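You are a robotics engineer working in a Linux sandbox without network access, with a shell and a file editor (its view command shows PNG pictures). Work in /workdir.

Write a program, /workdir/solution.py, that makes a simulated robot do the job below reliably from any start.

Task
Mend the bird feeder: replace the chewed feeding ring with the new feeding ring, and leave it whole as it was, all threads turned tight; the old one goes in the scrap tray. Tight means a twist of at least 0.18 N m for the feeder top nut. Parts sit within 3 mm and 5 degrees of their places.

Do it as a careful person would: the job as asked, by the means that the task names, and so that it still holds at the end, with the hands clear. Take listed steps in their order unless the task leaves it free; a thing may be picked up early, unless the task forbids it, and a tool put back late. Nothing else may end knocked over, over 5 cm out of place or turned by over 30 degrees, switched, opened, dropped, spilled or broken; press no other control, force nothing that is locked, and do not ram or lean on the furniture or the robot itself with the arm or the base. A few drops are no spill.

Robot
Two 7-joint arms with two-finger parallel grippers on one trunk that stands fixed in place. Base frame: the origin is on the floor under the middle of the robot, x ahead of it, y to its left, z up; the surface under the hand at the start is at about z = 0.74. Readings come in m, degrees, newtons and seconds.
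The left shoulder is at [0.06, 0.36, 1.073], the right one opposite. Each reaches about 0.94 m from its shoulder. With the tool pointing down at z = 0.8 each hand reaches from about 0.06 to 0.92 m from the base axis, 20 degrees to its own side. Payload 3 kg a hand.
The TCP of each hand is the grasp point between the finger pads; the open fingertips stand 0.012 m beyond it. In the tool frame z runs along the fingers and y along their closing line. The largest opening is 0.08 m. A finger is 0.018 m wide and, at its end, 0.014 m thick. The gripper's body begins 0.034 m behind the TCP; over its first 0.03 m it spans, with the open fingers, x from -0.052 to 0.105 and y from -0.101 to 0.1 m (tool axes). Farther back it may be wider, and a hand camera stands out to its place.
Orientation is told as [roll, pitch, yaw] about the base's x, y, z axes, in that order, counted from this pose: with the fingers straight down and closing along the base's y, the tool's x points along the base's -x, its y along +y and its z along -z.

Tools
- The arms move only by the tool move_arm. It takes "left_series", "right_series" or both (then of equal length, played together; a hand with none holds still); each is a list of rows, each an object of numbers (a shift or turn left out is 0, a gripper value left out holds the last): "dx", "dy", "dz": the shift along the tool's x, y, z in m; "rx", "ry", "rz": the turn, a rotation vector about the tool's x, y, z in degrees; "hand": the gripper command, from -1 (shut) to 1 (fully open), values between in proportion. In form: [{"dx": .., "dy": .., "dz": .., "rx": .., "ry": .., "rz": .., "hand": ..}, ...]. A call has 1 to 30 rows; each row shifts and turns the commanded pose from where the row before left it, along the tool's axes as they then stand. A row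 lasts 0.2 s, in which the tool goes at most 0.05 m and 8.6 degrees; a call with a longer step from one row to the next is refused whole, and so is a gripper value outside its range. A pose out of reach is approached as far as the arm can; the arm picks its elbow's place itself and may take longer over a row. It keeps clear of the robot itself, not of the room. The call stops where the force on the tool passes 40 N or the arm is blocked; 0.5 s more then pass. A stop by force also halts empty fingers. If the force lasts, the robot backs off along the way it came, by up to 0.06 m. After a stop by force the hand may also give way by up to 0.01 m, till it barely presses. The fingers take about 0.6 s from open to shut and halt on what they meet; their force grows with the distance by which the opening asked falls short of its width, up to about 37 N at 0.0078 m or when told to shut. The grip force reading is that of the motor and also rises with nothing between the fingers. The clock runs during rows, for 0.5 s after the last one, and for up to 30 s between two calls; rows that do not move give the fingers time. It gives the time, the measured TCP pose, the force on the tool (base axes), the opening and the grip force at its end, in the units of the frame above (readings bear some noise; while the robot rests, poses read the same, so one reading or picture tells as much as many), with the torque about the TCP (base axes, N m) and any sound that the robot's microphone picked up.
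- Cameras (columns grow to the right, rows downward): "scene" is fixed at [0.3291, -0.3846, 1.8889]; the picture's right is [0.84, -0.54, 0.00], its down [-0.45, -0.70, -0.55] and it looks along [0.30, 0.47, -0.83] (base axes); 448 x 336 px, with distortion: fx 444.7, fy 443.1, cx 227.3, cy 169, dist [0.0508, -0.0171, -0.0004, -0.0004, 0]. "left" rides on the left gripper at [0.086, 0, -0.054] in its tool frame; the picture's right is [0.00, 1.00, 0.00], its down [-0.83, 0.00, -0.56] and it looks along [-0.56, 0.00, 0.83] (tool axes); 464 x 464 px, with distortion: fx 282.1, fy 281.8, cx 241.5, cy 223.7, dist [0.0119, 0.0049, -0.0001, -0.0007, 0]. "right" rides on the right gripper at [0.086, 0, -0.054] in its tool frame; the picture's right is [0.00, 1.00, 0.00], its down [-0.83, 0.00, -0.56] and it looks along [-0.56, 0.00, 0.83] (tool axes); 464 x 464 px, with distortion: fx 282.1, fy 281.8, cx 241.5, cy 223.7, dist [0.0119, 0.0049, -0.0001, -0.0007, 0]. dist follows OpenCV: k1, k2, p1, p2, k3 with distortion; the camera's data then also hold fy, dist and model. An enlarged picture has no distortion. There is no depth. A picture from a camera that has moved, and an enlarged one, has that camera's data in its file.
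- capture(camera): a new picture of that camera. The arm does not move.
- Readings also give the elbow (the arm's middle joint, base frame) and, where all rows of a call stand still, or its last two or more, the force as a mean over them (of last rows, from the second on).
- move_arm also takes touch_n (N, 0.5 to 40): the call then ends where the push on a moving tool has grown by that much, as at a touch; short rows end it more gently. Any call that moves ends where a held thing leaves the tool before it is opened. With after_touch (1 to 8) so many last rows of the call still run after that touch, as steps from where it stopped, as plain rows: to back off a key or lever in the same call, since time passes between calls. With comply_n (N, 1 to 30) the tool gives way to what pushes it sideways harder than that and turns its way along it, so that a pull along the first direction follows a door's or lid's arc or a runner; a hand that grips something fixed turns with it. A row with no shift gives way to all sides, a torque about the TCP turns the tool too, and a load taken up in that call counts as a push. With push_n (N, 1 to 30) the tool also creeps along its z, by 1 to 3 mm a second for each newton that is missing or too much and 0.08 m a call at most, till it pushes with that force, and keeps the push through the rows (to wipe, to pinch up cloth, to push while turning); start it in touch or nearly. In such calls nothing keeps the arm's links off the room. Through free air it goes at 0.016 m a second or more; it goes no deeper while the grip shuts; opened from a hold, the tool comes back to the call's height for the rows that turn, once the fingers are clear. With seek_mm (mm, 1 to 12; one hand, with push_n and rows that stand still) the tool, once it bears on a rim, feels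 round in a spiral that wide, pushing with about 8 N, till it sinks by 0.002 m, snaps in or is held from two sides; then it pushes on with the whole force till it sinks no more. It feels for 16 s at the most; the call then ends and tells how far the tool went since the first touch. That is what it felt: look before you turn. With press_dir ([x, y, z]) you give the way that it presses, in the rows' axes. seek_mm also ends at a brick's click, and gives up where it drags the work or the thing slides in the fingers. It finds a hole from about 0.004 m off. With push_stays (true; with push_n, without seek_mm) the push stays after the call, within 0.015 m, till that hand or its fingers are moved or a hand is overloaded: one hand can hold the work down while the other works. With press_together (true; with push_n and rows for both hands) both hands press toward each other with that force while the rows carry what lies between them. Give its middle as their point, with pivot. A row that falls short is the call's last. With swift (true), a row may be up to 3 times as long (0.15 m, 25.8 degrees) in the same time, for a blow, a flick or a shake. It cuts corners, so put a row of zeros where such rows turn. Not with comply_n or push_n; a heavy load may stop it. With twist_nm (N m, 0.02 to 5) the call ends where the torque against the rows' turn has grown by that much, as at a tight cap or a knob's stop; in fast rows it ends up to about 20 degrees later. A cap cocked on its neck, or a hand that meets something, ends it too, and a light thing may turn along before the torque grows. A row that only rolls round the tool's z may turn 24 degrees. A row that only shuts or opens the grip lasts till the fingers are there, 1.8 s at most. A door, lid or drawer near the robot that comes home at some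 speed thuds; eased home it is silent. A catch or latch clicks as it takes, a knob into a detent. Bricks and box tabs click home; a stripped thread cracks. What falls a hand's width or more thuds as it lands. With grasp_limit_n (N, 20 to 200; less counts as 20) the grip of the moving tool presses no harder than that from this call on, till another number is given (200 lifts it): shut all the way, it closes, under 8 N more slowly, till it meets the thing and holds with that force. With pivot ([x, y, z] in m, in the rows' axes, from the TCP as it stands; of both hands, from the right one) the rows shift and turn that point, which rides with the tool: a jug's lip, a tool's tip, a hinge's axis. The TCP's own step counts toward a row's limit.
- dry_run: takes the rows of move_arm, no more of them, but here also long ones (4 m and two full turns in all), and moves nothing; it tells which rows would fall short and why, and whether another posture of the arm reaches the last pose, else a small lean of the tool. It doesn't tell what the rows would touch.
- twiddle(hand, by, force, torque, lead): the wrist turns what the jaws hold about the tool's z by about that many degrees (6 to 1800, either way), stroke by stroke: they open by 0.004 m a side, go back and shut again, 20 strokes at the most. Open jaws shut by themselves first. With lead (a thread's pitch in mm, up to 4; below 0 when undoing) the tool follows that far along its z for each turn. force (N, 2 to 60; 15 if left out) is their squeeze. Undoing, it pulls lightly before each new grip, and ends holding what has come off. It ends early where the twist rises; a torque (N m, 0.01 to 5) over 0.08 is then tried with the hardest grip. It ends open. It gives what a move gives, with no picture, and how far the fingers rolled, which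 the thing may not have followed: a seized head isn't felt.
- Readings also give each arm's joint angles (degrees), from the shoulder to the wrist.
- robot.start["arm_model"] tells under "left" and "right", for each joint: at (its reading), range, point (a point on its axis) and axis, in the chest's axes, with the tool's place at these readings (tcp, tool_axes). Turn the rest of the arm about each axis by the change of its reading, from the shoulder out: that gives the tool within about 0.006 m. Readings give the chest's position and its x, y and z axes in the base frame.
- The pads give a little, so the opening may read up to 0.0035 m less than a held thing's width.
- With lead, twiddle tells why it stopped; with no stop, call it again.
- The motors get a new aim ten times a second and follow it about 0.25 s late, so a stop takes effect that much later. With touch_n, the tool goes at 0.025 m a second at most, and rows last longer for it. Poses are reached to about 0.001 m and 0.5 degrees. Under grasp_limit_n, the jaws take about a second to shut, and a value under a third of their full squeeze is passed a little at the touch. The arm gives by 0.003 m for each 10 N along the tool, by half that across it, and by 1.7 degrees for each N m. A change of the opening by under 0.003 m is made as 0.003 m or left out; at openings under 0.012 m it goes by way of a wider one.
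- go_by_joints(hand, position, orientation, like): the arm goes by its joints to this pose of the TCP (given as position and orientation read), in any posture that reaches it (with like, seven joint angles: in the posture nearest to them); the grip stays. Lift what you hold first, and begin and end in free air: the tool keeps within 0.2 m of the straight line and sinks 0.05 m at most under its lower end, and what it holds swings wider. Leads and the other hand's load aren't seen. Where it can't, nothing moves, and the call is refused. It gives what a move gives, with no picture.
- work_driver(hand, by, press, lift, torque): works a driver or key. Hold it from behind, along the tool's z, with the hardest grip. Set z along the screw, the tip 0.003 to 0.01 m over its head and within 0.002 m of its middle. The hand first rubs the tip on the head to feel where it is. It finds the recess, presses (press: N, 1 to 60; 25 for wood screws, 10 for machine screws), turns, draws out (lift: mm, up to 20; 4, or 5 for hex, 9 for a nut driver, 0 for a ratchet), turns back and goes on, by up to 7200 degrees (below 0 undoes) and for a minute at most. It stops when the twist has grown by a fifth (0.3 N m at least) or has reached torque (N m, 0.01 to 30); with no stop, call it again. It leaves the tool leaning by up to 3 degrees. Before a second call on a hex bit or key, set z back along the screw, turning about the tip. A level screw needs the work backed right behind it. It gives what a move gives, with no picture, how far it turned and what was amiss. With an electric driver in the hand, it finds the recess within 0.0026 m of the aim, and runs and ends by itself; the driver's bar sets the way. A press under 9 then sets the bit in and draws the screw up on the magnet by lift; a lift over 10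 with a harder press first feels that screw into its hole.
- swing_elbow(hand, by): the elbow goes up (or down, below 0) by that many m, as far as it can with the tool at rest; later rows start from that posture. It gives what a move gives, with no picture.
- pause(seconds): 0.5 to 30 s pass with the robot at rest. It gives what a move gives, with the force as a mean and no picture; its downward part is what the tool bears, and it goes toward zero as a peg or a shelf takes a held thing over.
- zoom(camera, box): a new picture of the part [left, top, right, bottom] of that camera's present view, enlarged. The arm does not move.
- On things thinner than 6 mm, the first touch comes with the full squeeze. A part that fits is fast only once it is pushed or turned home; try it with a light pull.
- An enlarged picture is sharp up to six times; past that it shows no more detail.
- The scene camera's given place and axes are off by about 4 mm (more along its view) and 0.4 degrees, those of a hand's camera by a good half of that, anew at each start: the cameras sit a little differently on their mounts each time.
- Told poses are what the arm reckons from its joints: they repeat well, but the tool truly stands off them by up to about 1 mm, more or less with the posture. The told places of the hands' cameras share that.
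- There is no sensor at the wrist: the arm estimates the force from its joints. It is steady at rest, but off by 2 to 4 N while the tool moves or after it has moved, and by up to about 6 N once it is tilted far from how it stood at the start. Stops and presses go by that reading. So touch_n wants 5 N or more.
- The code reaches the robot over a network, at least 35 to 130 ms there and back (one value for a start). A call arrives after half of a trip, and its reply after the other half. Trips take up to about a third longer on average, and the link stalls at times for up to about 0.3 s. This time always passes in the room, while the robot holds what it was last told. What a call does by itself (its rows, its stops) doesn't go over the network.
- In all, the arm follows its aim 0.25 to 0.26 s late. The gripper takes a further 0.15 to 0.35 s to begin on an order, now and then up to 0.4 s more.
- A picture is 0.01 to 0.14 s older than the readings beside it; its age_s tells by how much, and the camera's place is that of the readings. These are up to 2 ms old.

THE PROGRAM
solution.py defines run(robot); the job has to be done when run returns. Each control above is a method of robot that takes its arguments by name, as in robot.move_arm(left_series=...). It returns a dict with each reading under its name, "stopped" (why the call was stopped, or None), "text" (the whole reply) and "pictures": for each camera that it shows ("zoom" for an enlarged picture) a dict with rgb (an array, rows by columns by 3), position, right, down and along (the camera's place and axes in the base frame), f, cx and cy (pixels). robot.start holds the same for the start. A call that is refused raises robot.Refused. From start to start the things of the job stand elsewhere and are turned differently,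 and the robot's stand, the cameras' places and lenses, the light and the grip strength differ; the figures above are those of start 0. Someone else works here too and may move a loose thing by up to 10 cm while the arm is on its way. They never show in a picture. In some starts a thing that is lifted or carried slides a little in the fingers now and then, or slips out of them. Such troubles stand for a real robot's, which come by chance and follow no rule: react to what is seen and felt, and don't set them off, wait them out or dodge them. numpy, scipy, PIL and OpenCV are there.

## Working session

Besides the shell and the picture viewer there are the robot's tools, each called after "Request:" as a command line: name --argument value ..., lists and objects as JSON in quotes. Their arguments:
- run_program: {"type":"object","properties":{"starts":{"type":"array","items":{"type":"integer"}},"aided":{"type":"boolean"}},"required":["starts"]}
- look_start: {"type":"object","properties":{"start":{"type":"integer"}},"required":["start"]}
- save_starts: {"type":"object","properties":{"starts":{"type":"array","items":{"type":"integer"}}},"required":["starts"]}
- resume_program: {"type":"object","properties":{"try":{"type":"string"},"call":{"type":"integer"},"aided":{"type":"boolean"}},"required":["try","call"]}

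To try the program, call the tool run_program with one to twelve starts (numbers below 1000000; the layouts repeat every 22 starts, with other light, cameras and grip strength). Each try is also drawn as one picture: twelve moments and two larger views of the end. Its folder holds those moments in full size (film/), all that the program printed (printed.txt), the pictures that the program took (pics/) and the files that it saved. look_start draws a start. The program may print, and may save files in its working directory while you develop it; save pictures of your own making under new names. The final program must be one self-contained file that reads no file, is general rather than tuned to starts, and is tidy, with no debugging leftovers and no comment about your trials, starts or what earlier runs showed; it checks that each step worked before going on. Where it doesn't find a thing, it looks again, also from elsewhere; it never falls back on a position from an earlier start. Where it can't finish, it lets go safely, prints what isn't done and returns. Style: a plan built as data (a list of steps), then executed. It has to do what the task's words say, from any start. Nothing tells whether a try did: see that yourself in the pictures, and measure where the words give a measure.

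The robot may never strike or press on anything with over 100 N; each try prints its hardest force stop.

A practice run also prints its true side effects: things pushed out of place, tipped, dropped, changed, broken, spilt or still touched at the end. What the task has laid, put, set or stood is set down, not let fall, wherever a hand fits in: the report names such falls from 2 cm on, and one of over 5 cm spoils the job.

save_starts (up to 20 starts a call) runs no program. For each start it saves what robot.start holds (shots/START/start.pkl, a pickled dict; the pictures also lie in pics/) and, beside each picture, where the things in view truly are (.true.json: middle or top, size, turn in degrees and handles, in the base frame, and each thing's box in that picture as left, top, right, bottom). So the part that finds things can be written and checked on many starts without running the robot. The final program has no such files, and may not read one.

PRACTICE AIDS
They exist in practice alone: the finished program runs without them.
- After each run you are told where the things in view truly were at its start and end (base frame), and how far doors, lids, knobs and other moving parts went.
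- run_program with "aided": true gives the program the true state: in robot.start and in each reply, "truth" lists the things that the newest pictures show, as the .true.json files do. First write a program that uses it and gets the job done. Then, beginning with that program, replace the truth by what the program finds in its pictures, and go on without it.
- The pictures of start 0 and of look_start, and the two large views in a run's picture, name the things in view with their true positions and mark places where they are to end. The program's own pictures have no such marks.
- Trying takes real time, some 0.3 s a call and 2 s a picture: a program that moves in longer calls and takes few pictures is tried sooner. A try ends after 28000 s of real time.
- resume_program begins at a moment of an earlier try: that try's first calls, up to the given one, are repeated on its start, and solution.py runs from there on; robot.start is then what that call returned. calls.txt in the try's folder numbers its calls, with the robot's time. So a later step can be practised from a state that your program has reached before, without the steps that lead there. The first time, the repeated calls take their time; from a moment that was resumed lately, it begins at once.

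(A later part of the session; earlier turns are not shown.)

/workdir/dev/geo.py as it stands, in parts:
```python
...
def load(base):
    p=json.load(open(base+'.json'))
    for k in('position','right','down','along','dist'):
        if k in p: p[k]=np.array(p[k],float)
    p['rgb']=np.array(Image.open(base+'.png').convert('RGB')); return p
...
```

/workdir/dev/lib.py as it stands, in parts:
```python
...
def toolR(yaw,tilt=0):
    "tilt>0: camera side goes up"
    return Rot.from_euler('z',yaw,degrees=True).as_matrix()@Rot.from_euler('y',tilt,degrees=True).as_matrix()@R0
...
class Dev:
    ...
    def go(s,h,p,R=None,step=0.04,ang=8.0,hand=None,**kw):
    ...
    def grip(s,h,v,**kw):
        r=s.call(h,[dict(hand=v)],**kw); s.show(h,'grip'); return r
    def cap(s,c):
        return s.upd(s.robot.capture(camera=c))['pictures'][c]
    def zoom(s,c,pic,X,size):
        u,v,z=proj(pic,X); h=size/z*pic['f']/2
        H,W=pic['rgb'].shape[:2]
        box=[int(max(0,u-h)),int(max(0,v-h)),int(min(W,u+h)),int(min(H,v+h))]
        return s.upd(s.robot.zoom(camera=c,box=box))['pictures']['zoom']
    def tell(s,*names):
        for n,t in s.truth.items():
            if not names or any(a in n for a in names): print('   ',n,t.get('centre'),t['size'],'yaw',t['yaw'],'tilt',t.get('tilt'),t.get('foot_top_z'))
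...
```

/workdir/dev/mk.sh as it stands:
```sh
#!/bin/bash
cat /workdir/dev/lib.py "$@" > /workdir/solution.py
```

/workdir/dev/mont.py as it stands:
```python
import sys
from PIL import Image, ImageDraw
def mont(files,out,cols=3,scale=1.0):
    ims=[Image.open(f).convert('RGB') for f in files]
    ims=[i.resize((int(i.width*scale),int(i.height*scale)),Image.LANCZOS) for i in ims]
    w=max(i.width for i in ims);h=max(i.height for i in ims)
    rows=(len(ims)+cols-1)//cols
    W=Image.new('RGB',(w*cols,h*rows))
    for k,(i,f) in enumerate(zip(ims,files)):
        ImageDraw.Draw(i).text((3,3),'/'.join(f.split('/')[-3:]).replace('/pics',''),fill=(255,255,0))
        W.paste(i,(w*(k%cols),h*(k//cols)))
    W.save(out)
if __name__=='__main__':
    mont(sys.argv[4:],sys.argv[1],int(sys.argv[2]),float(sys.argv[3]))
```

Request:
run_program --starts '[4,5,9,14]' --aided true

```text
start 4: the program ran to its end; ended at 8 s after 9 calls; force stops 0; side effects: none; picture: runs/008_start4/film.png
truly, at the start (base frame, m): bird feeder dish middle [0.62, 0.288, 0.821], turned -168.0 degrees; new feeding ring middle [0.645, 0.223, 0.77], turned -121.0 degrees; seed tube middle [0.62, 0.288, 0.816], turned -168.0 degrees; feeder roof middle [0.62, 0.288, 0.868], turned -168.0 degrees; feeder top nut middle [0.62, 0.288, 0.902], turned -168.0 degrees; chewed feeding ring middle [0.62, 0.288, 0.766], turned -168.0 degrees; bird feeder leaflet middle [0.867, 0.076, 0.873], turned -95.0 degrees; scrap tray middle [0.65, -0.33, 0.755], turned -90.0 degrees
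truly, at the end (base frame, m): bird feeder dish middle [0.62, 0.288, 0.821], turned -168.0 degrees; new feeding ring middle [0.645, 0.222, 0.771], turned -118.0 degrees; seed tube middle [0.62, 0.288, 0.816], turned -168.0 degrees; feeder roof middle [0.62, 0.288, 0.868], turned -168.0 degrees; feeder top nut middle [0.62, 0.288, 0.902], turned -168.0 degrees; chewed feeding ring middle [0.62, 0.288, 0.766], turned -168.0 degrees; bird feeder leaflet middle [0.867, 0.076, 0.873], turned -95.0 degrees; scrap tray middle [0.65, -0.33, 0.755], turned -90.0 degrees
    bird feeder dish [0.62, 0.288, 0.821] [0.166, 0.17, 0.161] yaw -168.0 tilt 0 [0.74, 0.901]
    new feeding ring [0.645, 0.223, 0.77] [0.055, 0.055, 0.036] yaw -121.0 tilt 20 [0.74, 0.801]
    feeder roof [0.62, 0.288, 0.868] [0.137, 0.137, 0.044] yaw -168.0 tilt 0 [0.846, 0.89]
go [0.425 0.223 0.95 ] t=1.8 left [0.4248, 0.2232, 0.9498] [0.1, -0.1, 0.0] F [2.7, -0.1, 0.8] T [0.03, 0.45, 0.01] w 0.08 0.2 q [7.6, -16.3, 13.8, 156.2, 5.8, 39.8, 16.4] 
go [0.495 0.223 0.86 ] t=3.4 left [0.4946, 0.2224, 0.8602] [0.1, -19.9, -0.1] F [1.1, -2.1, 0.3] T [0.21, 0.07, 0.18] w 0.08 0.1 q [7.3, 8.3, 1.7, 150.4, -64.3, 3.7, 72.5] 
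    bird feeder dish [0.62, 0.288, 0.821] [0.166, 0.17, 0.161] yaw -168.0 tilt 0 [0.74, 0.901]
    new feeding ring [0.645, 0.222, 0.771] [0.055, 0.055, 0.036] yaw -118.0 tilt 22 [0.74, 0.802]
go [0.495 0.223 0.98 ] t=5.3 left [0.4944, 0.2229, 0.9803] [-0.3, -0.2, 0.0] F [-0.1, -0.7, 0.9] T [0.07, 0.16, 0.04] w 0.08 0.1 q [1.7, -8.8, 15.8, 143.0, 3.7, 45.2, 14.6] 
go [0.645 0.193 0.98 ] t=7.6 left [0.6455, 0.1938, 0.9787] [0.5, 0.1, 60.2] F [0.4, -0.6, 0.4] T [0.08, 0.14, -0.04] w 0.08 0.0 q [3.6, 16.6, 13.1, 111.1, -4.7, 53.4, 79.1] 
    bird feeder dish [0.62, 0.288, 0.821] [0.166, 0.17, 0.161] yaw -168.0 tilt 0 [0.74, 0.901]
    new feeding ring [0.645, 0.222, 0.771] [0.055, 0.055, 0.036] yaw -118.0 tilt 22 [0.74, 0.802]

start 5: the program ran to its end; ended at 6 s after 9 calls; force stops 0; side effects: none; picture: runs/008_start5/film.png
truly, at the start (base frame, m): bird feeder dish middle [0.591, 0.268, 0.823], turned -111.0 degrees; new feeding ring middle [0.586, 0.361, 0.766], turned -100.0 degrees; seed tube middle [0.591, 0.269, 0.818], turned -110.0 degrees; feeder roof middle [0.591, 0.268, 0.87], turned -110.0 degrees; feeder top nut middle [0.591, 0.266, 0.904], turned -111.0 degrees; chewed feeding ring middle [0.59, 0.27, 0.768], turned -110.0 degrees; feeder scrap top [0.65, -0.18, 0.744], turned -90.0 degrees; scrap tray middle [0.65, -0.18, 0.755], turned -90.0 degrees; bird feeder leaflet middle [0.862, 0.041, 0.873], turned -85.0 degrees
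truly, at the end (base frame, m): bird feeder dish middle [0.591, 0.268, 0.823], turned -111.0 degrees; new feeding ring middle [0.586, 0.361, 0.766], turned -100.0 degrees; seed tube middle [0.591, 0.269, 0.818], turned -110.0 degrees; feeder roof middle [0.591, 0.268, 0.87], turned -110.0 degrees; feeder top nut middle [0.591, 0.266, 0.904], turned -111.0 degrees; chewed feeding ring middle [0.59, 0.27, 0.768], turned -110.0 degrees; feeder scrap top [0.65, -0.18, 0.744], turned -90.0 degrees; scrap tray middle [0.65, -0.18, 0.755], turned -90.0 degrees; bird feeder leaflet middle [0.862, 0.041, 0.873], turned -85.0 degrees
    bird feeder dish [0.591, 0.268, 0.823] [0.166, 0.17, 0.161] yaw -111.0 tilt 2 [0.739, 0.907]
    new feeding ring [0.586, 0.361, 0.766] [0.055, 0.055, 0.036] yaw -100.0 tilt 20 [0.738, 0.795]
    feeder roof [0.591, 0.268, 0.87] [0.137, 0.137, 0.044] yaw -110.0 tilt 1 [0.846, 0.894]
go [0.366 0.361 0.95 ] t=1.4 left [0.3649, 0.361, 0.9496] [-0.1, 0.0, 0.0] F [-0.8, 2.0, -1.1] T [-0.05, -0.24, 0.08] w 0.08 0.0 q [0.4, -33.3, -0.8, 170.5, -0.5, 42.7, 0.1] 
go [0.436 0.361 0.86 ] t=2.7 left [0.4366, 0.3617, 0.8605] [0.0, -19.9, -0.1] F [-0.5, 1.4, -1.5] T [-0.15, -0.35, 0.05] w 0.08 0.1 q [-2.1, -0.8, 1.4, 171.2, -1.6, -10.3, 0.8] 
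    bird feeder dish [0.591, 0.268, 0.823] [0.166, 0.17, 0.161] yaw -111.0 tilt 2 [0.739, 0.907]
    new feeding ring [0.586, 0.361, 0.766] [0.055, 0.055, 0.036] yaw -100.0 tilt 20 [0.738, 0.795]
go [0.436 0.361 0.98 ] t=4.1 left [0.4355, 0.3607, 0.9802] [0.2, -0.2, -0.1] F [-1.4, 1.9, -1.5] T [-0.13, -0.34, -0.09] w 0.08 0.1 q [0.0, -22.6, 0.0, 157.0, -0.2, 45.3, 0.1] 
go [0.586 0.391 0.98 ] t=6.3 left [0.5866, 0.3908, 0.979] [-0.2, 0.1, -60.0] F [-0.9, 0.7, 0.6] T [-0.11, -0.25, 0.08] w 0.08 0.0 q [3.7, 3.3, -7.1, 129.0, 0.6, 47.9, -63.8] 
    bird feeder dish [0.591, 0.268, 0.823] [0.166, 0.17, 0.161] yaw -111.0 tilt 2 [0.739, 0.907]
    new feeding ring [0.586, 0.361, 0.766] [0.055, 0.055, 0.036] yaw -100.0 tilt 20 [0.738, 0.795]

start 9: the program ran to its end; ended at 7 s after 9 calls; force stops 0; side effects: none; picture: runs/008_start9/film.png
truly, at the start (base frame, m): bird feeder dish middle [0.707, 0.188, 0.822], turned -71.0 degrees; new feeding ring middle [0.687, 0.278, 0.766], turned -94.0 degrees; seed tube middle [0.707, 0.188, 0.817], turned -71.0 degrees; feeder roof middle [0.707, 0.187, 0.869], turned -71.0 degrees; feeder top nut middle [0.707, 0.187, 0.903], turned -71.0 degrees; chewed feeding ring middle [0.707, 0.188, 0.767], turned -71.0 degrees; feeder scrap top [0.75, -0.13, 0.744], turned -90.0 degrees; scrap tray middle [0.75, -0.13, 0.755], turned -90.0 degrees
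truly, at the end (base frame, m): bird feeder dish middle [0.693, 0.187, 0.821], turned -61.0 degrees; new feeding ring middle [0.659, 0.274, 0.766], turned -88.0 degrees; seed tube middle [0.693, 0.186, 0.816], turned -61.0 degrees; feeder roof middle [0.694, 0.186, 0.868], turned -60.0 degrees; feeder top nut middle [0.693, 0.186, 0.902], turned -61.0 degrees; chewed feeding ring middle [0.693, 0.186, 0.766], turned -61.0 degrees; feeder scrap top [0.75, -0.13, 0.744], turned -90.0 degrees; scrap tray middle [0.75, -0.13, 0.755], turned -90.0 degrees; bird feeder leaflet middle [0.983, 0.211, 0.873], turned -76.0 degrees
    bird feeder dish [0.707, 0.188, 0.822] [0.166, 0.17, 0.161] yaw -71.0 tilt 1 [0.74, 0.905]
    new feeding ring [0.687, 0.278, 0.766] [0.055, 0.055, 0.036] yaw -94.0 tilt 19 [0.737, 0.795]
    feeder roof [0.707, 0.187, 0.869] [0.137, 0.137, 0.044] yaw -71.0 tilt 1 [0.846, 0.893]
go [0.467 0.278 0.95 ] t=1.6 left [0.4662, 0.278, 0.9509] [0.0, 0.0, 0.1] F [-0.3, 0.2, 0.1] T [-0.03, -0.19, -0.09] w 0.0799 0.0 q [4.1, -11.8, 7.5, 151.8, 2.4, 39.9, 9.7] 
go [0.537 0.278 0.86 ] t=2.8 left [0.5371, 0.2784, 0.8589] [-0.1, -19.7, 0.0] F [-3.1, 1.0, -0.5] T [-0.3, -0.35, 0.02] w 0.0799 0.2 q [14.3, 11.3, -10.0, 149.9, -34.9, -0.8, 39.7] 
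    bird feeder dish [0.697, 0.186, 0.822] [0.166, 0.17, 0.161] yaw -63.0 tilt 1 [0.74, 0.904]
    new feeding ring [0.664, 0.274, 0.766] [0.055, 0.055, 0.036] yaw -89.0 tilt 19 [0.736, 0.795]
go [0.537 0.278 0.98 ] t=4.3 left [0.5358, 0.277, 0.9802] [0.0, -0.2, -0.2] F [0.0, 0.9, -0.8] T [-0.15, -0.18, -0.13] w 0.0799 0.0 q [-1.6, -4.0, 11.5, 137.9, 1.0, 45.9, 8.9] 
go [0.687 0.308 0.98 ] t=6.4 left [0.6877, 0.3092, 0.9803] [0.3, 0.0, -60.0] F [-1.6, 0.4, -0.9] T [-0.22, -0.21, -0.09] w 0.0799 0.0 q [-6.0, 19.5, 11.6, 106.6, -4.9, 54.1, -52.2] 
    bird feeder dish [0.693, 0.187, 0.821] [0.166, 0.17, 0.161] yaw -61.0 tilt 0 [0.74, 0.902]
    new feeding ring [0.659, 0.274, 0.766] [0.055, 0.055, 0.036] yaw -88.0 tilt 20 [0.737, 0.795]

start 14: the program ran to its end; ended at 7 s after 9 calls; force stops 0; side effects: none; picture: runs/008_start14/film.png
truly, at the start (base frame, m): bird feeder dish middle [0.644, 0.381, 0.822], turned -80.0 degrees; new feeding ring middle [0.637, 0.473, 0.766], turned -71.0 degrees; seed tube middle [0.644, 0.38, 0.817], turned -79.0 degrees; feeder roof middle [0.644, 0.379, 0.869], turned -78.0 degrees; feeder top nut middle [0.644, 0.379, 0.903], turned -80.0 degrees; chewed feeding ring middle [0.644, 0.381, 0.768], turned -79.0 degrees; feeder scrap top [0.65, -0.08, 0.744], turned -90.0 degrees; scrap tray middle [0.65, -0.08, 0.755], turned -90.0 degrees
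truly, at the end (base frame, m): bird feeder dish middle [0.644, 0.381, 0.822], turned -79.0 degrees; new feeding ring middle [0.637, 0.473, 0.766], turned -71.0 degrees; seed tube middle [0.644, 0.38, 0.817], turned -79.0 degrees; feeder roof middle [0.644, 0.379, 0.869], turned -78.0 degrees; feeder top nut middle [0.644, 0.379, 0.903], turned -79.0 degrees; chewed feeding ring middle [0.644, 0.381, 0.768], turned -79.0 degrees; feeder scrap top [0.65, -0.08, 0.744], turned -90.0 degrees; scrap tray middle [0.65, -0.08, 0.755], turned -90.0 degrees; bird feeder leaflet middle [0.937, 0.373, 0.873], turned -80.0 degrees
    bird feeder dish [0.644, 0.381, 0.822] [0.166, 0.17, 0.161] yaw -80.0 tilt 1 [0.74, 0.905]
    new feeding ring [0.637, 0.473, 0.766] [0.055, 0.055, 0.036] yaw -71.0 tilt 19 [0.739, 0.792]
    feeder roof [0.644, 0.379, 0.869] [0.137, 0.137, 0.044] yaw -78.0 tilt 1 [0.846, 0.893]
go [0.417 0.473 0.95 ] t=1.5 left [0.4167, 0.4726, 0.9505] [0.0, 0.0, 0.0] F [-0.3, 0.1, -0.5] T [0.03, -0.01, 0.01] w 0.08 0.1 q [-18.0, -18.7, 0.6, 158.8, 0.3, 40.0, -17.8] 
go [0.487 0.473 0.86 ] t=3.0 left [0.4872, 0.4733, 0.8594] [0.1, -20.0, -0.2] F [-2.6, 0.7, -0.6] T [-0.01, -0.28, 0.0] w 0.08 0.1 q [-10.2, 7.3, 5.1, 152.4, 67.3, 1.2, -72.5] 
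    bird feeder dish [0.644, 0.381, 0.822] [0.166, 0.17, 0.161] yaw -79.0 tilt 1 [0.74, 0.905]
    new feeding ring [0.637, 0.473, 0.766] [0.055, 0.055, 0.036] yaw -71.0 tilt 19 [0.739, 0.793]
go [0.487 0.473 0.98 ] t=4.9 left [0.4865, 0.4733, 0.9797] [0.3, -0.1, 0.2] F [0.1, -1.2, -1.8] T [0.16, 0.11, -0.16] w 0.08 0.0 q [-7.6, -10.8, -7.3, 145.6, -2.3, 45.0, -12.8] 
go [0.637 0.503 0.98 ] t=7.1 left [0.6383, 0.5029, 0.98] [-0.6, -0.5, -60.2] F [-1.3, -1.4, -1.6] T [0.18, -0.23, 0.09] w 0.08 0.0 q [-7.9, 14.0, -6.5, 114.2, 2.8, 52.3, -76.1] 
    bird feeder dish [0.644, 0.381, 0.822] [0.166, 0.17, 0.161] yaw -79.0 tilt 1 [0.74, 0.905]
    new feeding ring [0.637, 0.473, 0.766] [0.055, 0.055, 0.036] yaw -71.0 tilt 19 [0.739, 0.793]
```

```bash
cd /workdir; grep -h '^    ' runs/00[89]*/printed.txt runs/01[01]*/printed.txt | grep -v roof | sort | uniq; python3 dev/mont.py dev/m.png 6 0.7 $(ls runs/00[89]*/pics/*zoom.png runs/01[01]*/pics/*zoom.png)
```

```text
    bird feeder dish [0.591, 0.268, 0.823] [0.166, 0.17, 0.161] yaw -111.0 tilt 2 [0.739, 0.907]
    bird feeder dish [0.62, 0.288, 0.821] [0.166, 0.17, 0.161] yaw -168.0 tilt 0 [0.74, 0.901]
    bird feeder dish [0.644, 0.381, 0.822] [0.166, 0.17, 0.161] yaw -79.0 tilt 1 [0.74, 0.905]
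    bird feeder dish [0.644, 0.381, 0.822] [0.166, 0.17, 0.161] yaw -80.0 tilt 1 [0.74, 0.905]
    bird feeder dish [0.693, 0.187, 0.821] [0.166, 0.17, 0.161] yaw -61.0 tilt 0 [0.74, 0.902]
    bird feeder dish [0.697, 0.186, 0.822] [0.166, 0.17, 0.161] yaw -63.0 tilt 1 [0.74, 0.904]
    bird feeder dish [0.707, 0.188, 0.822] [0.166, 0.17, 0.161] yaw -71.0 tilt 1 [0.74, 0.905]
    new feeding ring [0.586, 0.361, 0.766] [0.055, 0.055, 0.036] yaw -100.0 tilt 20 [0.738, 0.795]
    new feeding ring [0.637, 0.473, 0.766] [0.055, 0.055, 0.036] yaw -71.0 tilt 19 [0.739, 0.792]
    new feeding ring [0.637, 0.473, 0.766] [0.055, 0.055, 0.036] yaw -71.0 tilt 19 [0.739, 0.793]
    new feeding ring [0.645, 0.222, 0.771] [0.055, 0.055, 0.036] yaw -118.0 tilt 22 [0.74, 0.802]
    new feeding ring [0.645, 0.223, 0.77] [0.055, 0.055, 0.036] yaw -121.0 tilt 20 [0.74, 0.801]
    new feeding ring [0.659, 0.274, 0.766] [0.055, 0.055, 0.036] yaw -88.0 tilt 20 [0.737, 0.795]
    new feeding ring [0.664, 0.274, 0.766] [0.055, 0.055, 0.036] yaw -89.0 tilt 19 [0.736, 0.795]
    new feeding ring [0.687, 0.278, 0.766] [0.055, 0.055, 0.036] yaw -94.0 tilt 19 [0.737, 0.795]grep: runs/01[01]*/printed.txt: No such file or directory
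ls: cannot access 'runs/01[01]*/pics/*zoom.png': No such file or directory
```

View /workdir/dev/m.png

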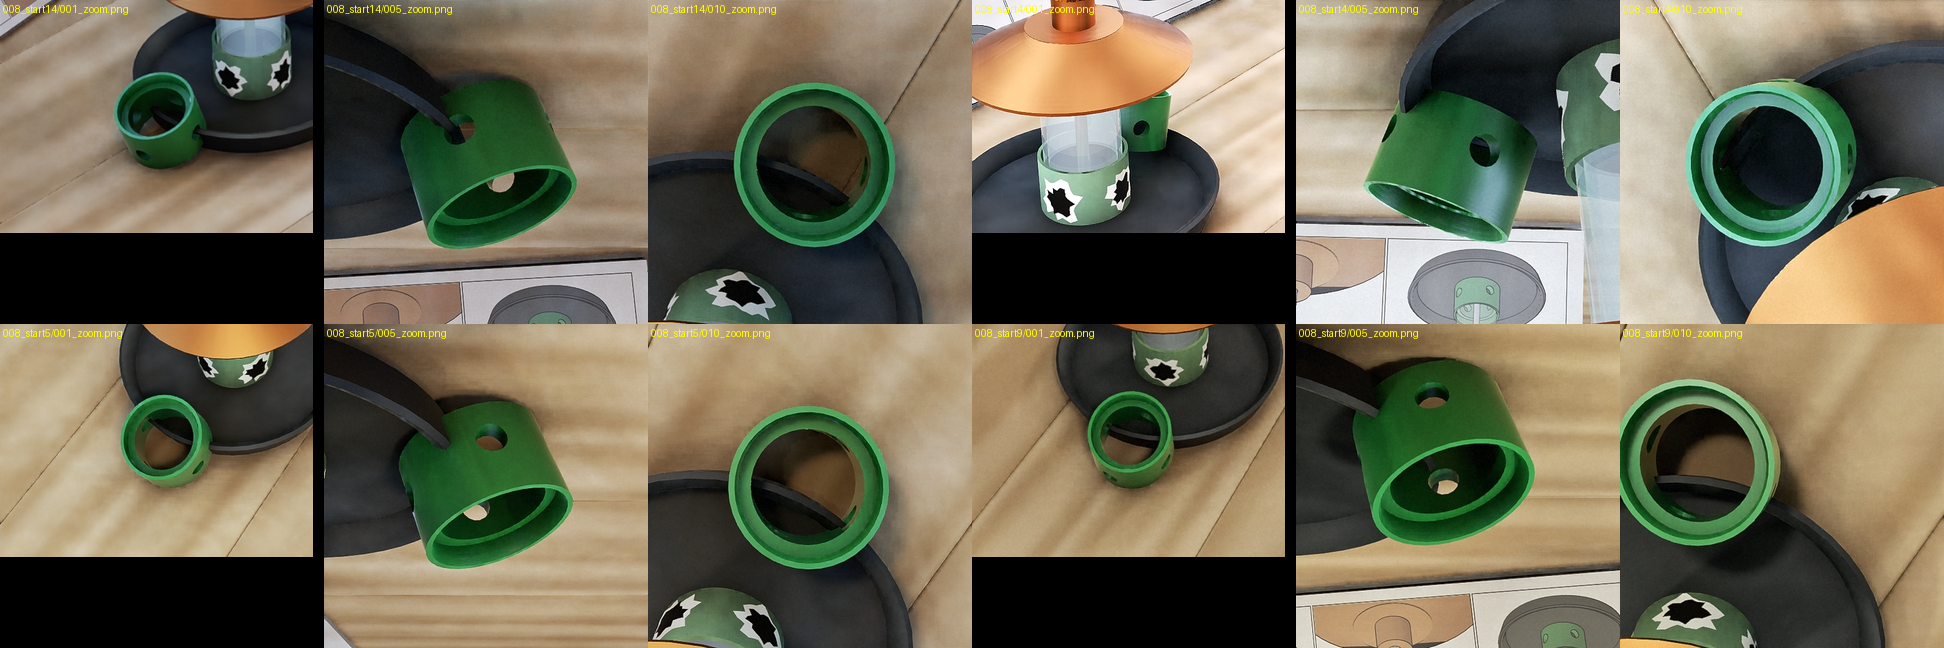

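```bash
cd /workdir/dev; cat > kin.py <<'EOF'
import numpy as np,pickle,json
from lib import *
def rotm(a,t):
    K=np.array([[0,-a[2],a[1]],[a[2],0,-a[0]],[-a[1],a[0],0]]); return np.eye(3)+np.sin(t)*K+(1-np.cos(t))*K@K
class Arm:
    def __init__(s,m,chest):
        s.at=np.array(m['at']); s.lo,s.hi=np.array(m['range']).T
        s.pt=np.array(m['point'])+chest; s.ax=np.array(m['axis']); s.ax/=np.linalg.norm(s.ax,axis=1)[:,None]
        s.tcp=np.array(m['tcp'])+chest; s.R=np.array(m['tool_axes']).T
    def fk(s,q):
        R=np.eye(3);t=np.zeros(3);P=[];A=[]
        for i in range(7):
            P.append(R@s.pt[i]+t);A.append(R@s.ax[i])
            Q=rotm(s.ax[i],np.radians(q[i]-s.at[i])); t=t+R@(s.pt[i]-Q@s.pt[i]); R=R@Q
        return R@s.tcp+t,R@s.R,np.array(P),np.array(A)
    def ik(s,p,R,q,it=60,pull=0.0):
        q=np.array(q,float); mid=(s.lo+s.hi)/2; half=(s.hi-s.lo)/2
        for k in range(it):
            x,Rx,P,A=s.fk(q)
            e=np.r_[p-x,0.3*Rot.from_matrix(R@Rx.T).as_rotvec()]
            J=np.vstack([np.cross(A,x-P).T,0.3*A.T])
            Ji=J.T@np.linalg.inv(J@J.T+1e-4*np.eye(6))
            dq=Ji@e
            if pull and k<it-8: dq+=(np.eye(7)-Ji@J)@(-pull*((q-mid)/half)**5)
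            elif np.linalg.norm(e)<2e-4: break
            dq*=min(1,0.4/max(1e-9,np.abs(dq).max()))
            q=np.clip(q+np.degrees(dq),s.lo,s.hi)
        return q,np.linalg.norm(e)
if __name__=='__main__':
    d=pickle.load(open('../shots/0/start.pkl','rb'))
    arms={h:Arm(d['arm_model'][h],np.array(d['chest position'])) for h in('left','right')}
    print(arms['left'].fk([63.1, 8.0, -31.1, 132.7, 6.1, 40.7, 27.5])[0], arms['right'].fk([9.8, -18.2, -4.8, 136.1, 59.5, 69.8, -110.8])[0])
    rng=np.random.default_rng(0)
    for c in [(0.483,-0.02),(0.74,0.07),(0.72,0.3),(0.58,0.24),(0.64,0.38)]:
      for h in arms:
        a=arms[h]; print(c,h)
        for yaw in range(45,330,22):
            R=toolR(yaw,65); best=None
            for t in range(10):
                q,e=a.ik(np.array([*c,0.782]),R,[rng.uniform(-60,60),rng.uniform(0,70),rng.uniform(-60,60),100,rng.uniform(-150,150),rng.uniform(0,120),rng.uniform(-200,110)],it=50,pull=0.5)
                if e>1e-3: continue
                x,_,P,A=a.fk(q); m=min((q-a.lo).min(),(a.hi-q).min())
                low=min(P[5][2]-0.06,P[5][2]-abs(A[5][2])*0.08-0.05,P[3][2]-0.1)-0.74
                sc=min(m,low*1000)
                if best is None or sc>best[0]: best=(sc,m,low,q)
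            if best and best[0]>0: print('    yaw',yaw,'margin %.0f low %.3f'%best[1:3],best[3].round())
EOF
time python3 kin.py
```

```text
[0.5003 0.0857 0.931 ] [ 0.5002 -0.1798  1.1499]
(0.483, -0.02) left
    yaw 45 margin 52 low 0.112 [ 23.  47.   3. 102.  59.  77.  30.]
    yaw 67 margin 58 low 0.120 [ 36.  41. -11. 115.  87.  71.  26.]
    yaw 89 margin 50 low 0.138 [ -3.  43.  34. 124.  99.  38.  15.]
    yaw 111 margin 27 low 0.148 [ -5.  43.  38. 127. 137.  36.  -8.]
    yaw 155 margin 10 low 0.149 [  67.   35.  -19.  131. -154.   46.    3.]
    yaw 177 margin 46 low 0.148 [  79.   39.  -27.  126. -118.   41.   -8.]
    yaw 199 margin 54 low 0.123 [ 58.  38.  -1. 120. -94.  61. -24.]
    yaw 221 margin 54 low 0.118 [ 48.  45.  11. 108. -76.  78. -27.]
    yaw 243 margin 47 low 0.108 [ 65.  52.  -8.  93. -46.  82. -32.]
    yaw 265 margin 38 low 0.117 [ 55.  61.   0.  74. -36. 101. -27.]
    yaw 287 margin 26 low 0.128 [ 51.  73.  -0.  51. -23. 118. -21.]
(0.483, -0.02) right
    yaw 45 margin 27 low 0.149 [ 41.  72.  -0.  51.  -4. 121.  -4.]
    yaw 67 margin 33 low 0.134 [ 47.  66.  -1.  63. -19. 113. -17.]
    yaw 89 margin 41 low 0.119 [ 55.  58.  -5.  81. -31.  98. -26.]
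    yaw 111 margin 49 low 0.121 [ 49.  50.   7.  97. -53.  89. -25.]
    yaw 133 margin 56 low 0.117 [ 62.  43.  -6. 112. -64.  70. -28.]
    yaw 155 margin 50 low 0.125 [ 77.  40. -24. 124. -82.  50. -23.]
    yaw 177 margin 42 low 0.138 [  50.   33.   -0.  132. -119.   56.  -15.]
    yaw 199 margin 15 low 0.148 [  77.   36.  -29.  134. -149.   45.    8.]
    yaw 243 margin 22 low 0.144 [ -9.  40.  37. 133. 142.  40. -11.]
    yaw 265 margin 46 low 0.148 [-18.  46.  44. 128. 102.  32.   8.]
    yaw 287 margin 52 low 0.123 [  6.  39.  17. 122.  79.  56.  24.]
    yaw 309 margin 55 low 0.120 [ 27.  44.  -6. 109.  67.  78.  26.]
(0.74, 0.07) left
    yaw 67 margin 23 low 0.069 [ 8. 76.  3. 49. 60. 85. 53.]
    yaw 89 margin 38 low 0.082 [10. 61.  3. 78. 78. 63. 46.]
    yaw 111 margin 46 low 0.097 [ 14.  53.   2.  91. 104.  48.  38.]
    yaw 133 margin 33 low 0.149 [ -5.  57.  31.  90. 131.  22.   7.]
    yaw 177 margin 24 low 0.148 [  44.   54.  -22.   92. -140.   25.   -8.]
    yaw 199 margin 46 low 0.102 [  34.   53.   -5.   92. -107.   43.  -36.]
    yaw 221 margin 40 low 0.085 [ 32.  59.   3.  81. -86.  63. -45.]
    yaw 243 margin 27 low 0.072 [ 37.  72.  -1.  56. -63.  81. -52.]
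(0.74, 0.07) right
    yaw 155 margin 31 low 0.067 [ 42.  68.  -1.  64. -84.  56. -54.]
    yaw 177 margin 36 low 0.090 [  45.   63.  -13.   75. -104.   32.  -42.]
    yaw 199 margin 17 low 0.131 [  37.   61.   -7.   73. -147.   20.  -19.]
    yaw 221 margin 7 low 0.122 [ 38.  61.  -7.  74. 157.  22.  24.]
    yaw 243 margin 35 low 0.102 [ 15.  64.  22.  74. 106.  24.  36.]
    yaw 265 margin 33 low 0.070 [20. 66.  7. 68. 85. 49. 53.]
    yaw 287 margin 14 low 0.048 [18. 85.  6. 34. 63. 74. 65.]
(0.72, 0.3) left
    yaw 67 margin 29 low 0.090 [-10.  70.   2.  58.  49.  96.  42.]
    yaw 89 margin 42 low 0.094 [-11.  57.   2.  84.  65.  76.  40.]
    yaw 111 margin 50 low 0.103 [-11.  49.   5. 100.  85.  59.  35.]
    yaw 133 margin 54 low 0.124 [-17.  45.  15. 108. 110.  42.  24.]
    yaw 155 margin 17 low 0.149 [-16.  44.  18. 111. 147.  36.   4.]
    yaw 199 margin 26 low 0.149 [  36.   47.  -27.  109. -138.   32.   -2.]
    yaw 221 margin 54 low 0.118 [  26.   45.  -13.  107. -104.   45.  -27.]
    yaw 243 margin 49 low 0.101 [ 17.  50.   2.  98. -84.  65. -36.]
    yaw 265 margin 40 low 0.094 [ 20.  59.   0.  80. -63.  81. -40.]
    yaw 287 margin 25 low 0.088 [ 21.  74.  -3.  50. -45. 101. -43.]
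(0.72, 0.3) right
(0.58, 0.24) left
    yaw 45 margin 46 low 0.121 [-2. 53.  1. 89. 38. 94. 25.]
    yaw 67 margin 53 low 0.116 [ -9.  46.   6. 105.  52.  78.  28.]
    yaw 89 margin 56 low 0.125 [  8.  40. -13. 118.  81.  76.  23.]
    yaw 111 margin 46 low 0.134 [-33.  40.  32. 128.  90.  43.  17.]
    yaw 133 margin 39 low 0.149 [-41.  43.  42. 132. 125.  35.  -5.]
    yaw 155 margin 3 low 0.128 [-36.  40.  39. 137. 161.  45. -21.]
    yaw 177 margin 0 low 0.141 [  49.   34.  -29.  138. -164.   49.   13.]
    yaw 199 margin 35 low 0.149 [  59.   38.  -34.  133. -129.   41.    3.]
    yaw 221 margin 46 low 0.137 [ 67.  44. -40. 128. -90.  37. -15.]
    yaw 243 margin 55 low 0.125 [ 11.  41.  20. 119. -86.  79. -23.]
    yaw 265 margin 54 low 0.118 [ 31.  45.  -1. 106. -56.  79. -27.]
    yaw 287 margin 46 low 0.113 [ 37.  53. -11.  91. -33.  89. -29.]
    yaw 309 margin 38 low 0.123 [ 30.  61. -10.  75. -19. 104. -24.]
(0.58, 0.24) right
    yaw 155 margin 21 low 0.057 [ 63.  78.  -5.  47. -66.  71. -60.]
    yaw 177 margin 35 low 0.075 [ 58.  64.  -2.  72. -91.  51. -50.]
    yaw 199 margin 38 low 0.107 [  65.   61.  -19.   78. -111.   26.  -33.]
    yaw 221 margin 4 low 0.115 [  38.   60.   14.   78. -160.   25.  -28.]
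    yaw 243 margin 17 low 0.137 [ 40.  60.  11.  76. 147.  21.  15.]
    yaw 265 margin 39 low 0.092 [ 39.  60.   8.  78. 108.  35.  41.]
    yaw 287 margin 33 low 0.071 [37. 66.  4. 68. 82. 55. 52.]
(0.64, 0.38) left
    yaw 45 margin 30 low 0.117 [-14.  69.   2.  58.  29. 110.  27.]
    yaw 67 margin 41 low 0.106 [-24.  58.   9.  82.  38.  90.  34.]
    yaw 89 margin 50 low 0.111 [-18.  49.  -0.  99.  61.  79.  31.]
    yaw 111 margin 57 low 0.117 [-14.  42.  -4. 113.  84.  68.  27.]
    yaw 133 margin 53 low 0.136 [-50.  46.  38. 121.  96.  35.  16.]
    yaw 155 margin 27 low 0.148 [-49.  44.  38. 125. 137.  35.  -8.]
    yaw 199 margin 11 low 0.149 [  31.   38.  -26.  128. -153.   42.    7.]
    yaw 221 margin 50 low 0.149 [  46.   45.  -39.  123. -114.   33.   -5.]
    yaw 243 margin 56 low 0.121 [ 23.  40. -12. 118. -89.  55. -25.]
    yaw 265 margin 54 low 0.113 [ 12.  45.   3. 106. -71.  74. -29.]
    yaw 287 margin 46 low 0.109 [ 15.  53.  -2.  90. -50.  86. -32.]
    yaw 309 margin 35 low 0.113 [ 13.  64.  -3.  70. -34. 102. -30.]
(0.64, 0.38) right
real	0m15.044s
user	0m14.917s
sys	0m0.083s
```

```bash
cd /workdir; cat > dev/e6.py <<'EOF'
def run(robot):
    d=Dev(robot); h='left'
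    d.cap(h)
    c=np.array([0.661,0.087,0]); Z=lambda z:np.array([0,0,z])
    d.go(h,c+Z(0.93),toolR(0))
    d.go(h,c+Z(0.871),toolR(0),step=0.01)
    d.grip(h,-1); p=d.cap(h)
    d.go(h,c+Z(0.885),toolR(0),step=0.002); d.cap(h); d.tell('tube','chew','dish')
    d.go(h,c+Z(0.94),toolR(0),step=0.01)
    k=np.array([0.52,0.0,0])
    d.go(h,k+Z(0.94)); d.go(h,k+Z(0.775)); d.go(h,k+Z(0.755),step=0.003,touch_n=6); d.grip(h,1)
    d.go(h,k+Z(0.82)); p=d.cap(h); d.zoom(h,p,k+Z(0.75),0.08); d.tell('collar')
    d.go(h,k+Z(1.0))
    d.go(h,c+Z(1.0),toolR(60,10))
    R=toolR(105,65); back=np.array([np.cos(np.radians(105)),np.sin(np.radians(105)),0])
    d.go(h,c+back*0.07+Z(0.96),R)
    d.go(h,c+back*0.06+Z(0.86),R); p=d.cap(h); d.zoom(h,p,c+Z(0.83),0.09)
    d.go(h,c+back*0.003+Z(0.845),R,step=0.01); p=d.cap(h)
    d.grip(h,-1); p=d.cap(h); d.zoom(h,p,c+Z(0.80),0.09)
    d.go(h,c+back*0.003+Z(0.87),R,step=0.002); p=d.cap(h); d.zoom(h,p,c+Z(0.80),0.09); d.tell('tube','chew','dish')
    d.go(h,c+back*0.003+Z(0.99),R,step=0.02)
    k=np.array([0.78,0.2,0]); k=np.array([0.68,0.26,0])
    d.go(h,k+Z(0.99)); d.go(h,k+Z(0.82)); d.go(h,k+Z(0.80),step=0.003,touch_n=6); d.grip(h,1)
    d.go(h,k+back*0.05+Z(0.83)); p=d.cap(h); d.zoom(h,p,k+Z(0.79),0.1); d.tell('tube')
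    d.go(h,k+back*0.05+Z(1.0))
EOF
dev/mk.sh dev/e6.py; tail -1 runs/006_start20/calls.txt
```

```text
54 273.5 s zoom
```

Request:
resume_program --try "runs/006_start20" --call 54 --aided true

```text
start 20: the program ran to its end; ended at 315 s after 38 calls; force stops 0; side effects: none; picture: runs/009_start20/film.png
truly, at the start (base frame, m): bird feeder dish middle [0.665, 0.083, 0.821], turned -114.0 degrees; new feeding ring middle [0.775, 0.295, 0.758], turned -99.0 degrees; seed tube middle [0.665, 0.083, 0.816], turned -114.0 degrees; feeder roof middle [0.665, 0.083, 0.868], turned -114.0 degrees; feeder top nut middle [0.665, 0.083, 0.902], turned -114.0 degrees; chewed feeding ring middle [0.665, 0.083, 0.766], turned -114.0 degrees; feeder scrap top [0.65, -0.18, 0.744], turned -90.0 degrees; scrap tray middle [0.65, -0.18, 0.755], turned -90.0 degrees; bird feeder leaflet middle [0.945, 0.178, 0.873], turned -93.0 degrees
truly, at the end (base frame, m): bird feeder dish middle [0.661, 0.087, 0.821], turned -46.0 degrees; new feeding ring middle [0.775, 0.295, 0.758], turned -99.0 degrees; seed tube middle [0.681, 0.257, 0.78], turned -46.0 degrees; tube collar middle [0.52, 0.0, 0.749], turned -44.0 degrees; feeder roof middle [0.579, 0.38, 0.762], turned -45.0 degrees; feeder top nut middle [0.557, 0.22, 0.752], turned 17.0 degrees; chewed feeding ring middle [0.661, 0.087, 0.766], turned -46.0 degrees; feeder scrap top [0.65, -0.18, 0.744], turned -90.0 degrees; scrap tray middle [0.65, -0.18, 0.755], turned -90.0 degrees; bird feeder leaflet middle [0.945, 0.178, 0.873], turned -93.0 degrees
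45 ] t=299.2 left [0.6609, 0.0891, 0.8446] [0.2, 65.0, 105.0] F [0.5, 1.9, -1.9] T [-0.47, 0.05, -0.34] w 0.08 0.0 q [34.3, 38.7, -22.2, 112.1, 108.4, 63.9, 37.8] 
grip t=300.9 left [0.6608, 0.0894, 0.8446] [0.1, 65.0, 104.9] F [1.4, 1.4, -2.4] T [-0.4, -0.17, -0.47] w 0.0468 40.8 q [34.2, 38.6, -22.2, 112.1, 108.4, 63.8, 37.8] 
go [0.6602 0.0899 0.87  ] t=304.2 left [0.6605, 0.09, 0.8709] [0.1, 64.9, 104.9] F [1.0, 0.4, -2.4] T [-0.34, -0.08, -0.28] w 0.0468 41.1 q [34.6, 35.1, -22.6, 113.5, 106.4, 62.9, 39.8] 
    bird feeder dish [0.661, 0.087, 0.821] [0.166, 0.17, 0.161] yaw -46.0 tilt 0 [0.74, 0.901]
    seed tube [0.661, 0.087, 0.842] [0.047, 0.047, 0.08] yaw -46.0 tilt 0 [0.802, 0.882]
    tube collar [0.52, 0.0, 0.749] [0.051, 0.054, 0.018] yaw -44.0 tilt 0 [0.74, 0.758]
    chewed feeding ring [0.661, 0.087, 0.766] [0.055, 0.055, 0.036] yaw -46.0 tilt 0 [0.748, 0.784]
go [0.6602 0.0899 0.99  ] t=306.1 left [0.6596, 0.0897, 0.9901] [0.2, 64.9, 105.5] F [1.7, -0.2, -2.8] T [-0.34, -0.11, -0.47] w 0.0468 41.5 q [38.1, 20.7, -25.7, 116.9, 97.2, 58.5, 51.2] 
go [0.68 0.26 0.99] t=307.6 left [0.6801, 0.2597, 0.9899] [0.2, 64.9, 105.5] F [0.8, -0.3, -0.6] T [-0.25, -0.14, -0.49] w 0.0468 41.1 q [25.8, 23.3, -33.9, 115.1, 87.0, 75.1, 48.9] 
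go [0.68 0.26 0.82] t=309.2 left [0.6806, 0.2608, 0.8206] [0.0, 65.0, 105.4] F [1.2, 1.0, -1.4] T [-0.22, -0.02, -0.32] w 0.0468 41.5 q [19.9, 43.9, -27.4, 109.5, 98.3, 77.3, 34.6] 
go [0.68 0.26 0.8 ] t=311.0 left [0.6802, 0.2599, 0.8085] [0.1, 64.9, 105.4] F [1.1, -0.6, -1.6] T [-0.25, -0.15, -0.24] w 0.0468 40.3 q [20.4, 45.7, -27.9, 108.9, 99.4, 77.8, 33.9] STOP:stopped in row 7 (left hand): the force on the tool changed by as much as was asked; the commanded pose now lies on the row's line, as far along as the tool got
grip t=312.2 left [0.6802, 0.2599, 0.8085] [0.1, 65.0, 105.4] F [1.1, -0.5, -1.3] T [-0.24, -0.13, -0.25] w 0.08 0.0 q [20.4, 45.7, -27.9, 108.9, 99.4, 77.8, 33.9] 
go [0.6671 0.3083 0.83  ] t=313.2 left [0.6664, 0.3084, 0.8306] [0.0, 65.0, 105.4] F [2.2, -0.1, -1.6] T [-0.41, 0.0, -0.38] w 0.08 0.1 q [17.3, 42.4, -30.3, 111.6, 94.7, 81.1, 33.3] 
    seed tube [0.681, 0.257, 0.78] [0.047, 0.047, 0.08] yaw -46.0 tilt 0 [0.74, 0.82]
    tube collar [0.52, 0.0, 0.749] [0.051, 0.054, 0.018] yaw -44.0 tilt 0 [0.74, 0.758]
go [0.6671 0.3083 1.    ] t=314.8 left [0.6671, 0.3076, 0.9988] [0.2, 64.8, 105.5] F [1.2, 0.0, -1.3] T [-0.32, -0.19, -0.22] w 0.08 0.0 q [21.0, 21.1, -34.3, 116.3, 82.7, 78.1, 48.1]
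```

```bash
cd /workdir; R=$(ls -d runs/* | tail -1); cut -c1-230 $R/printed.txt | head -24; python3 dev/mont.py dev/m.png 4 1 $(ls $R/pics/*.png | tail -n 12)
```

```text
go [0.661 0.087 0.93 ] t=275.1 left [0.6615, 0.0872, 0.9305] [0.2, 0.2, -0.1] F [-0.1, 0.3, 0.0] T [-0.23, -0.14, 0.0] w 0.08 0.1 q [49.7, 31.6, -29.0, 99.8, 18.3, 53.6, 13.1] 
go [0.661 0.087 0.871] t=276.9 left [0.6607, 0.0871, 0.8704] [-0.2, -0.2, 0.4] F [0.0, -0.4, -0.3] T [0.09, 0.05, 0.03] w 0.08 0.0 q [47.8, 36.5, -26.2, 101.4, 21.3, 46.7, 11.8] 
grip t=278.6 left [0.6605, 0.0869, 0.8705] [-0.2, -0.2, 0.4] F [-0.1, -0.3, -0.3] T [0.09, 0.04, 0.03] w 0.0523 41.0 q [47.8, 36.5, -26.2, 101.4, 21.3, 46.7, 11.8] 
go [0.661 0.087 0.885] t=280.8 left [0.6614, 0.0865, 0.8846] [0.1, 0.2, -0.1] F [0.5, 0.5, -0.4] T [0.0, 0.03, -0.03] w 0.0523 40.9 q [49.4, 35.9, -28.2, 100.6, 21.4, 49.1, 11.4] 
    bird feeder dish [0.661, 0.087, 0.821] [0.166, 0.17, 0.161] yaw -46.0 tilt 0 [0.74, 0.901]
    seed tube [0.661, 0.087, 0.816] [0.047, 0.047, 0.08] yaw -46.0 tilt 0 [0.776, 0.856]
    tube collar [0.661, 0.087, 0.873] [0.051, 0.054, 0.018] yaw -44.0 tilt 0 [0.864, 0.883]
    chewed feeding ring [0.661, 0.087, 0.766] [0.055, 0.055, 0.036] yaw -46.0 tilt 0 [0.748, 0.784]
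go [0.661 0.087 0.94 ] t=282.6 left [0.6609, 0.0877, 0.9401] [0.1, 0.1, -0.1] F [-0.1, 0.2, -0.9] T [-0.07, -0.06, -0.08] w 0.0523 40.7 q [50.3, 30.7, -29.8, 99.9, 18.1, 54.4, 13.3] 
go [0.52 0.   0.94] t=284.1 left [0.5203, -0.0005, 0.9402] [0.0, 0.0, 0.0] F [-1.2, 0.3, -0.5] T [-0.09, -0.12, 0.06] w 0.0523 40.8 q [64.9, 17.4, -27.8, 118.5, 11.1, 46.5, 30.5] 
go [0.52  0.    0.775] t=285.7 left [0.5204, -0.0005, 0.7761] [-0.2, 0.0, 0.0] F [-0.8, -0.4, 0.4] T [0.0, -0.17, 0.04] w 0.0523 40.8 q [58.6, 36.8, -19.3, 117.3, 23.9, 29.5, 21.8] 
go [0.52  0.    0.755] t=287.8 left [0.52, -0.0001, 0.7605] [-0.1, 0.0, 0.0] F [-0.4, 0.7, -0.3] T [-0.12, -0.12, 0.09] w 0.0523 40.9 q [59.0, 39.1, -19.4, 116.5, 26.2, 28.6, 20.3] STOP:stopped in row 8 (left hand): the force on t
grip t=288.9 left [0.52, -0.0001, 0.7605] [-0.1, 0.0, 0.0] F [-0.5, 0.5, -0.5] T [-0.1, -0.13, 0.08] w 0.08 0.1 q [59.0, 39.1, -19.4, 116.5, 26.2, 28.6, 20.3] 
go [0.52 0.   0.82] t=289.9 left [0.5195, 0.0001, 0.82] [-0.1, 0.0, -0.1] F [0.0, 0.6, -0.7] T [-0.14, -0.1, 0.07] w 0.08 0.0 q [61.8, 31.3, -23.2, 119.0, 21.7, 33.7, 23.3] 
    tube collar [0.52, 0.0, 0.749] [0.051, 0.054, 0.018] yaw -44.0 tilt 0 [0.74, 0.758]
go [0.52 0.   1.  ] t=291.6 left [0.5199, 0.0007, 1.0008] [-0.1, -0.1, 0.0] F [-0.4, 0.8, -0.1] T [-0.14, -0.06, 0.0] w 0.08 0.0 q [66.1, 11.7, -29.3, 116.1, 7.1, 53.8, 33.1] 
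go [0.661 0.087 1.   ] t=293.8 left [0.6609, 0.0861, 0.9994] [0.1, 10.0, 60.0] F [0.6, -0.4, 0.5] T [-0.14, -0.05, -0.1] w 0.08 0.1 q [53.3, 29.1, -37.4, 95.0, 29.6, 66.4, 65.9] 
go [0.6429 0.1546 0.96  ] t=296.1 left [0.6435, 0.1541, 0.96] [0.1, 64.9, 105.1] F [1.1, 0.0, -1.7] T [-0.37, -0.27, -0.37] w 0.08 0.1 q [34.5, 20.6, -28.8, 122.1, 95.6, 64.5, 45.2] 
go [0.6455 0.145  0.86  ] t=297.3 left [0.6455, 0.1458, 0.8601] [-0.5, 65.5, 104.5] F [2.0, 1.2, -2.0] T [-0.28, -0.2, -0.41] w 0.08 0.1 q [32.3, 34.3, -26.0, 118.3, 104.8, 68.3, 35.8] 
go [0.6602 0.0899 0.845 ] t=299.2 left [0.6609, 0.0891, 0.8446] [0.2, 65.0, 105.0] F [0.5, 1.9, -1.9] T [-0.47, 0.05, -0.34] w 0.08 0.0 q [34.3, 38.7, -22.2, 112.1, 108.4, 63.9, 37.8] 
grip t=300.9 left [0.6608, 0.0894, 0.8446] [0.1, 65.0, 104.9] F [1.4, 1.4, -2.4] T [-0.4, -0.17, -0.47] w 0.0468 40.8 q [34.2, 38.6, -22.2, 112.1, 108.4, 63.8, 37.8] 
go [0.6602 0.0899 0.87  ] t=304.2 left [0.6605, 0.09, 0.8709] [0.1, 64.9, 104.9] F [1.0, 0.4, -2.4] T [-0.34, -0.08, -0.28] w 0.0468 41.1 q [34.6, 35.1, -22.6, 113.5, 106.4, 62.9, 39.8] 
    bird feeder dish [0.661, 0.087, 0.821] [0.166, 0.17, 0.161] yaw -46.0 tilt 0 [0.74, 0.901]
    seed tube [0.661, 0.087, 0.842] [0.047, 0.047, 0.08] yaw -46.0 tilt 0 [0.802, 0.882]
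```

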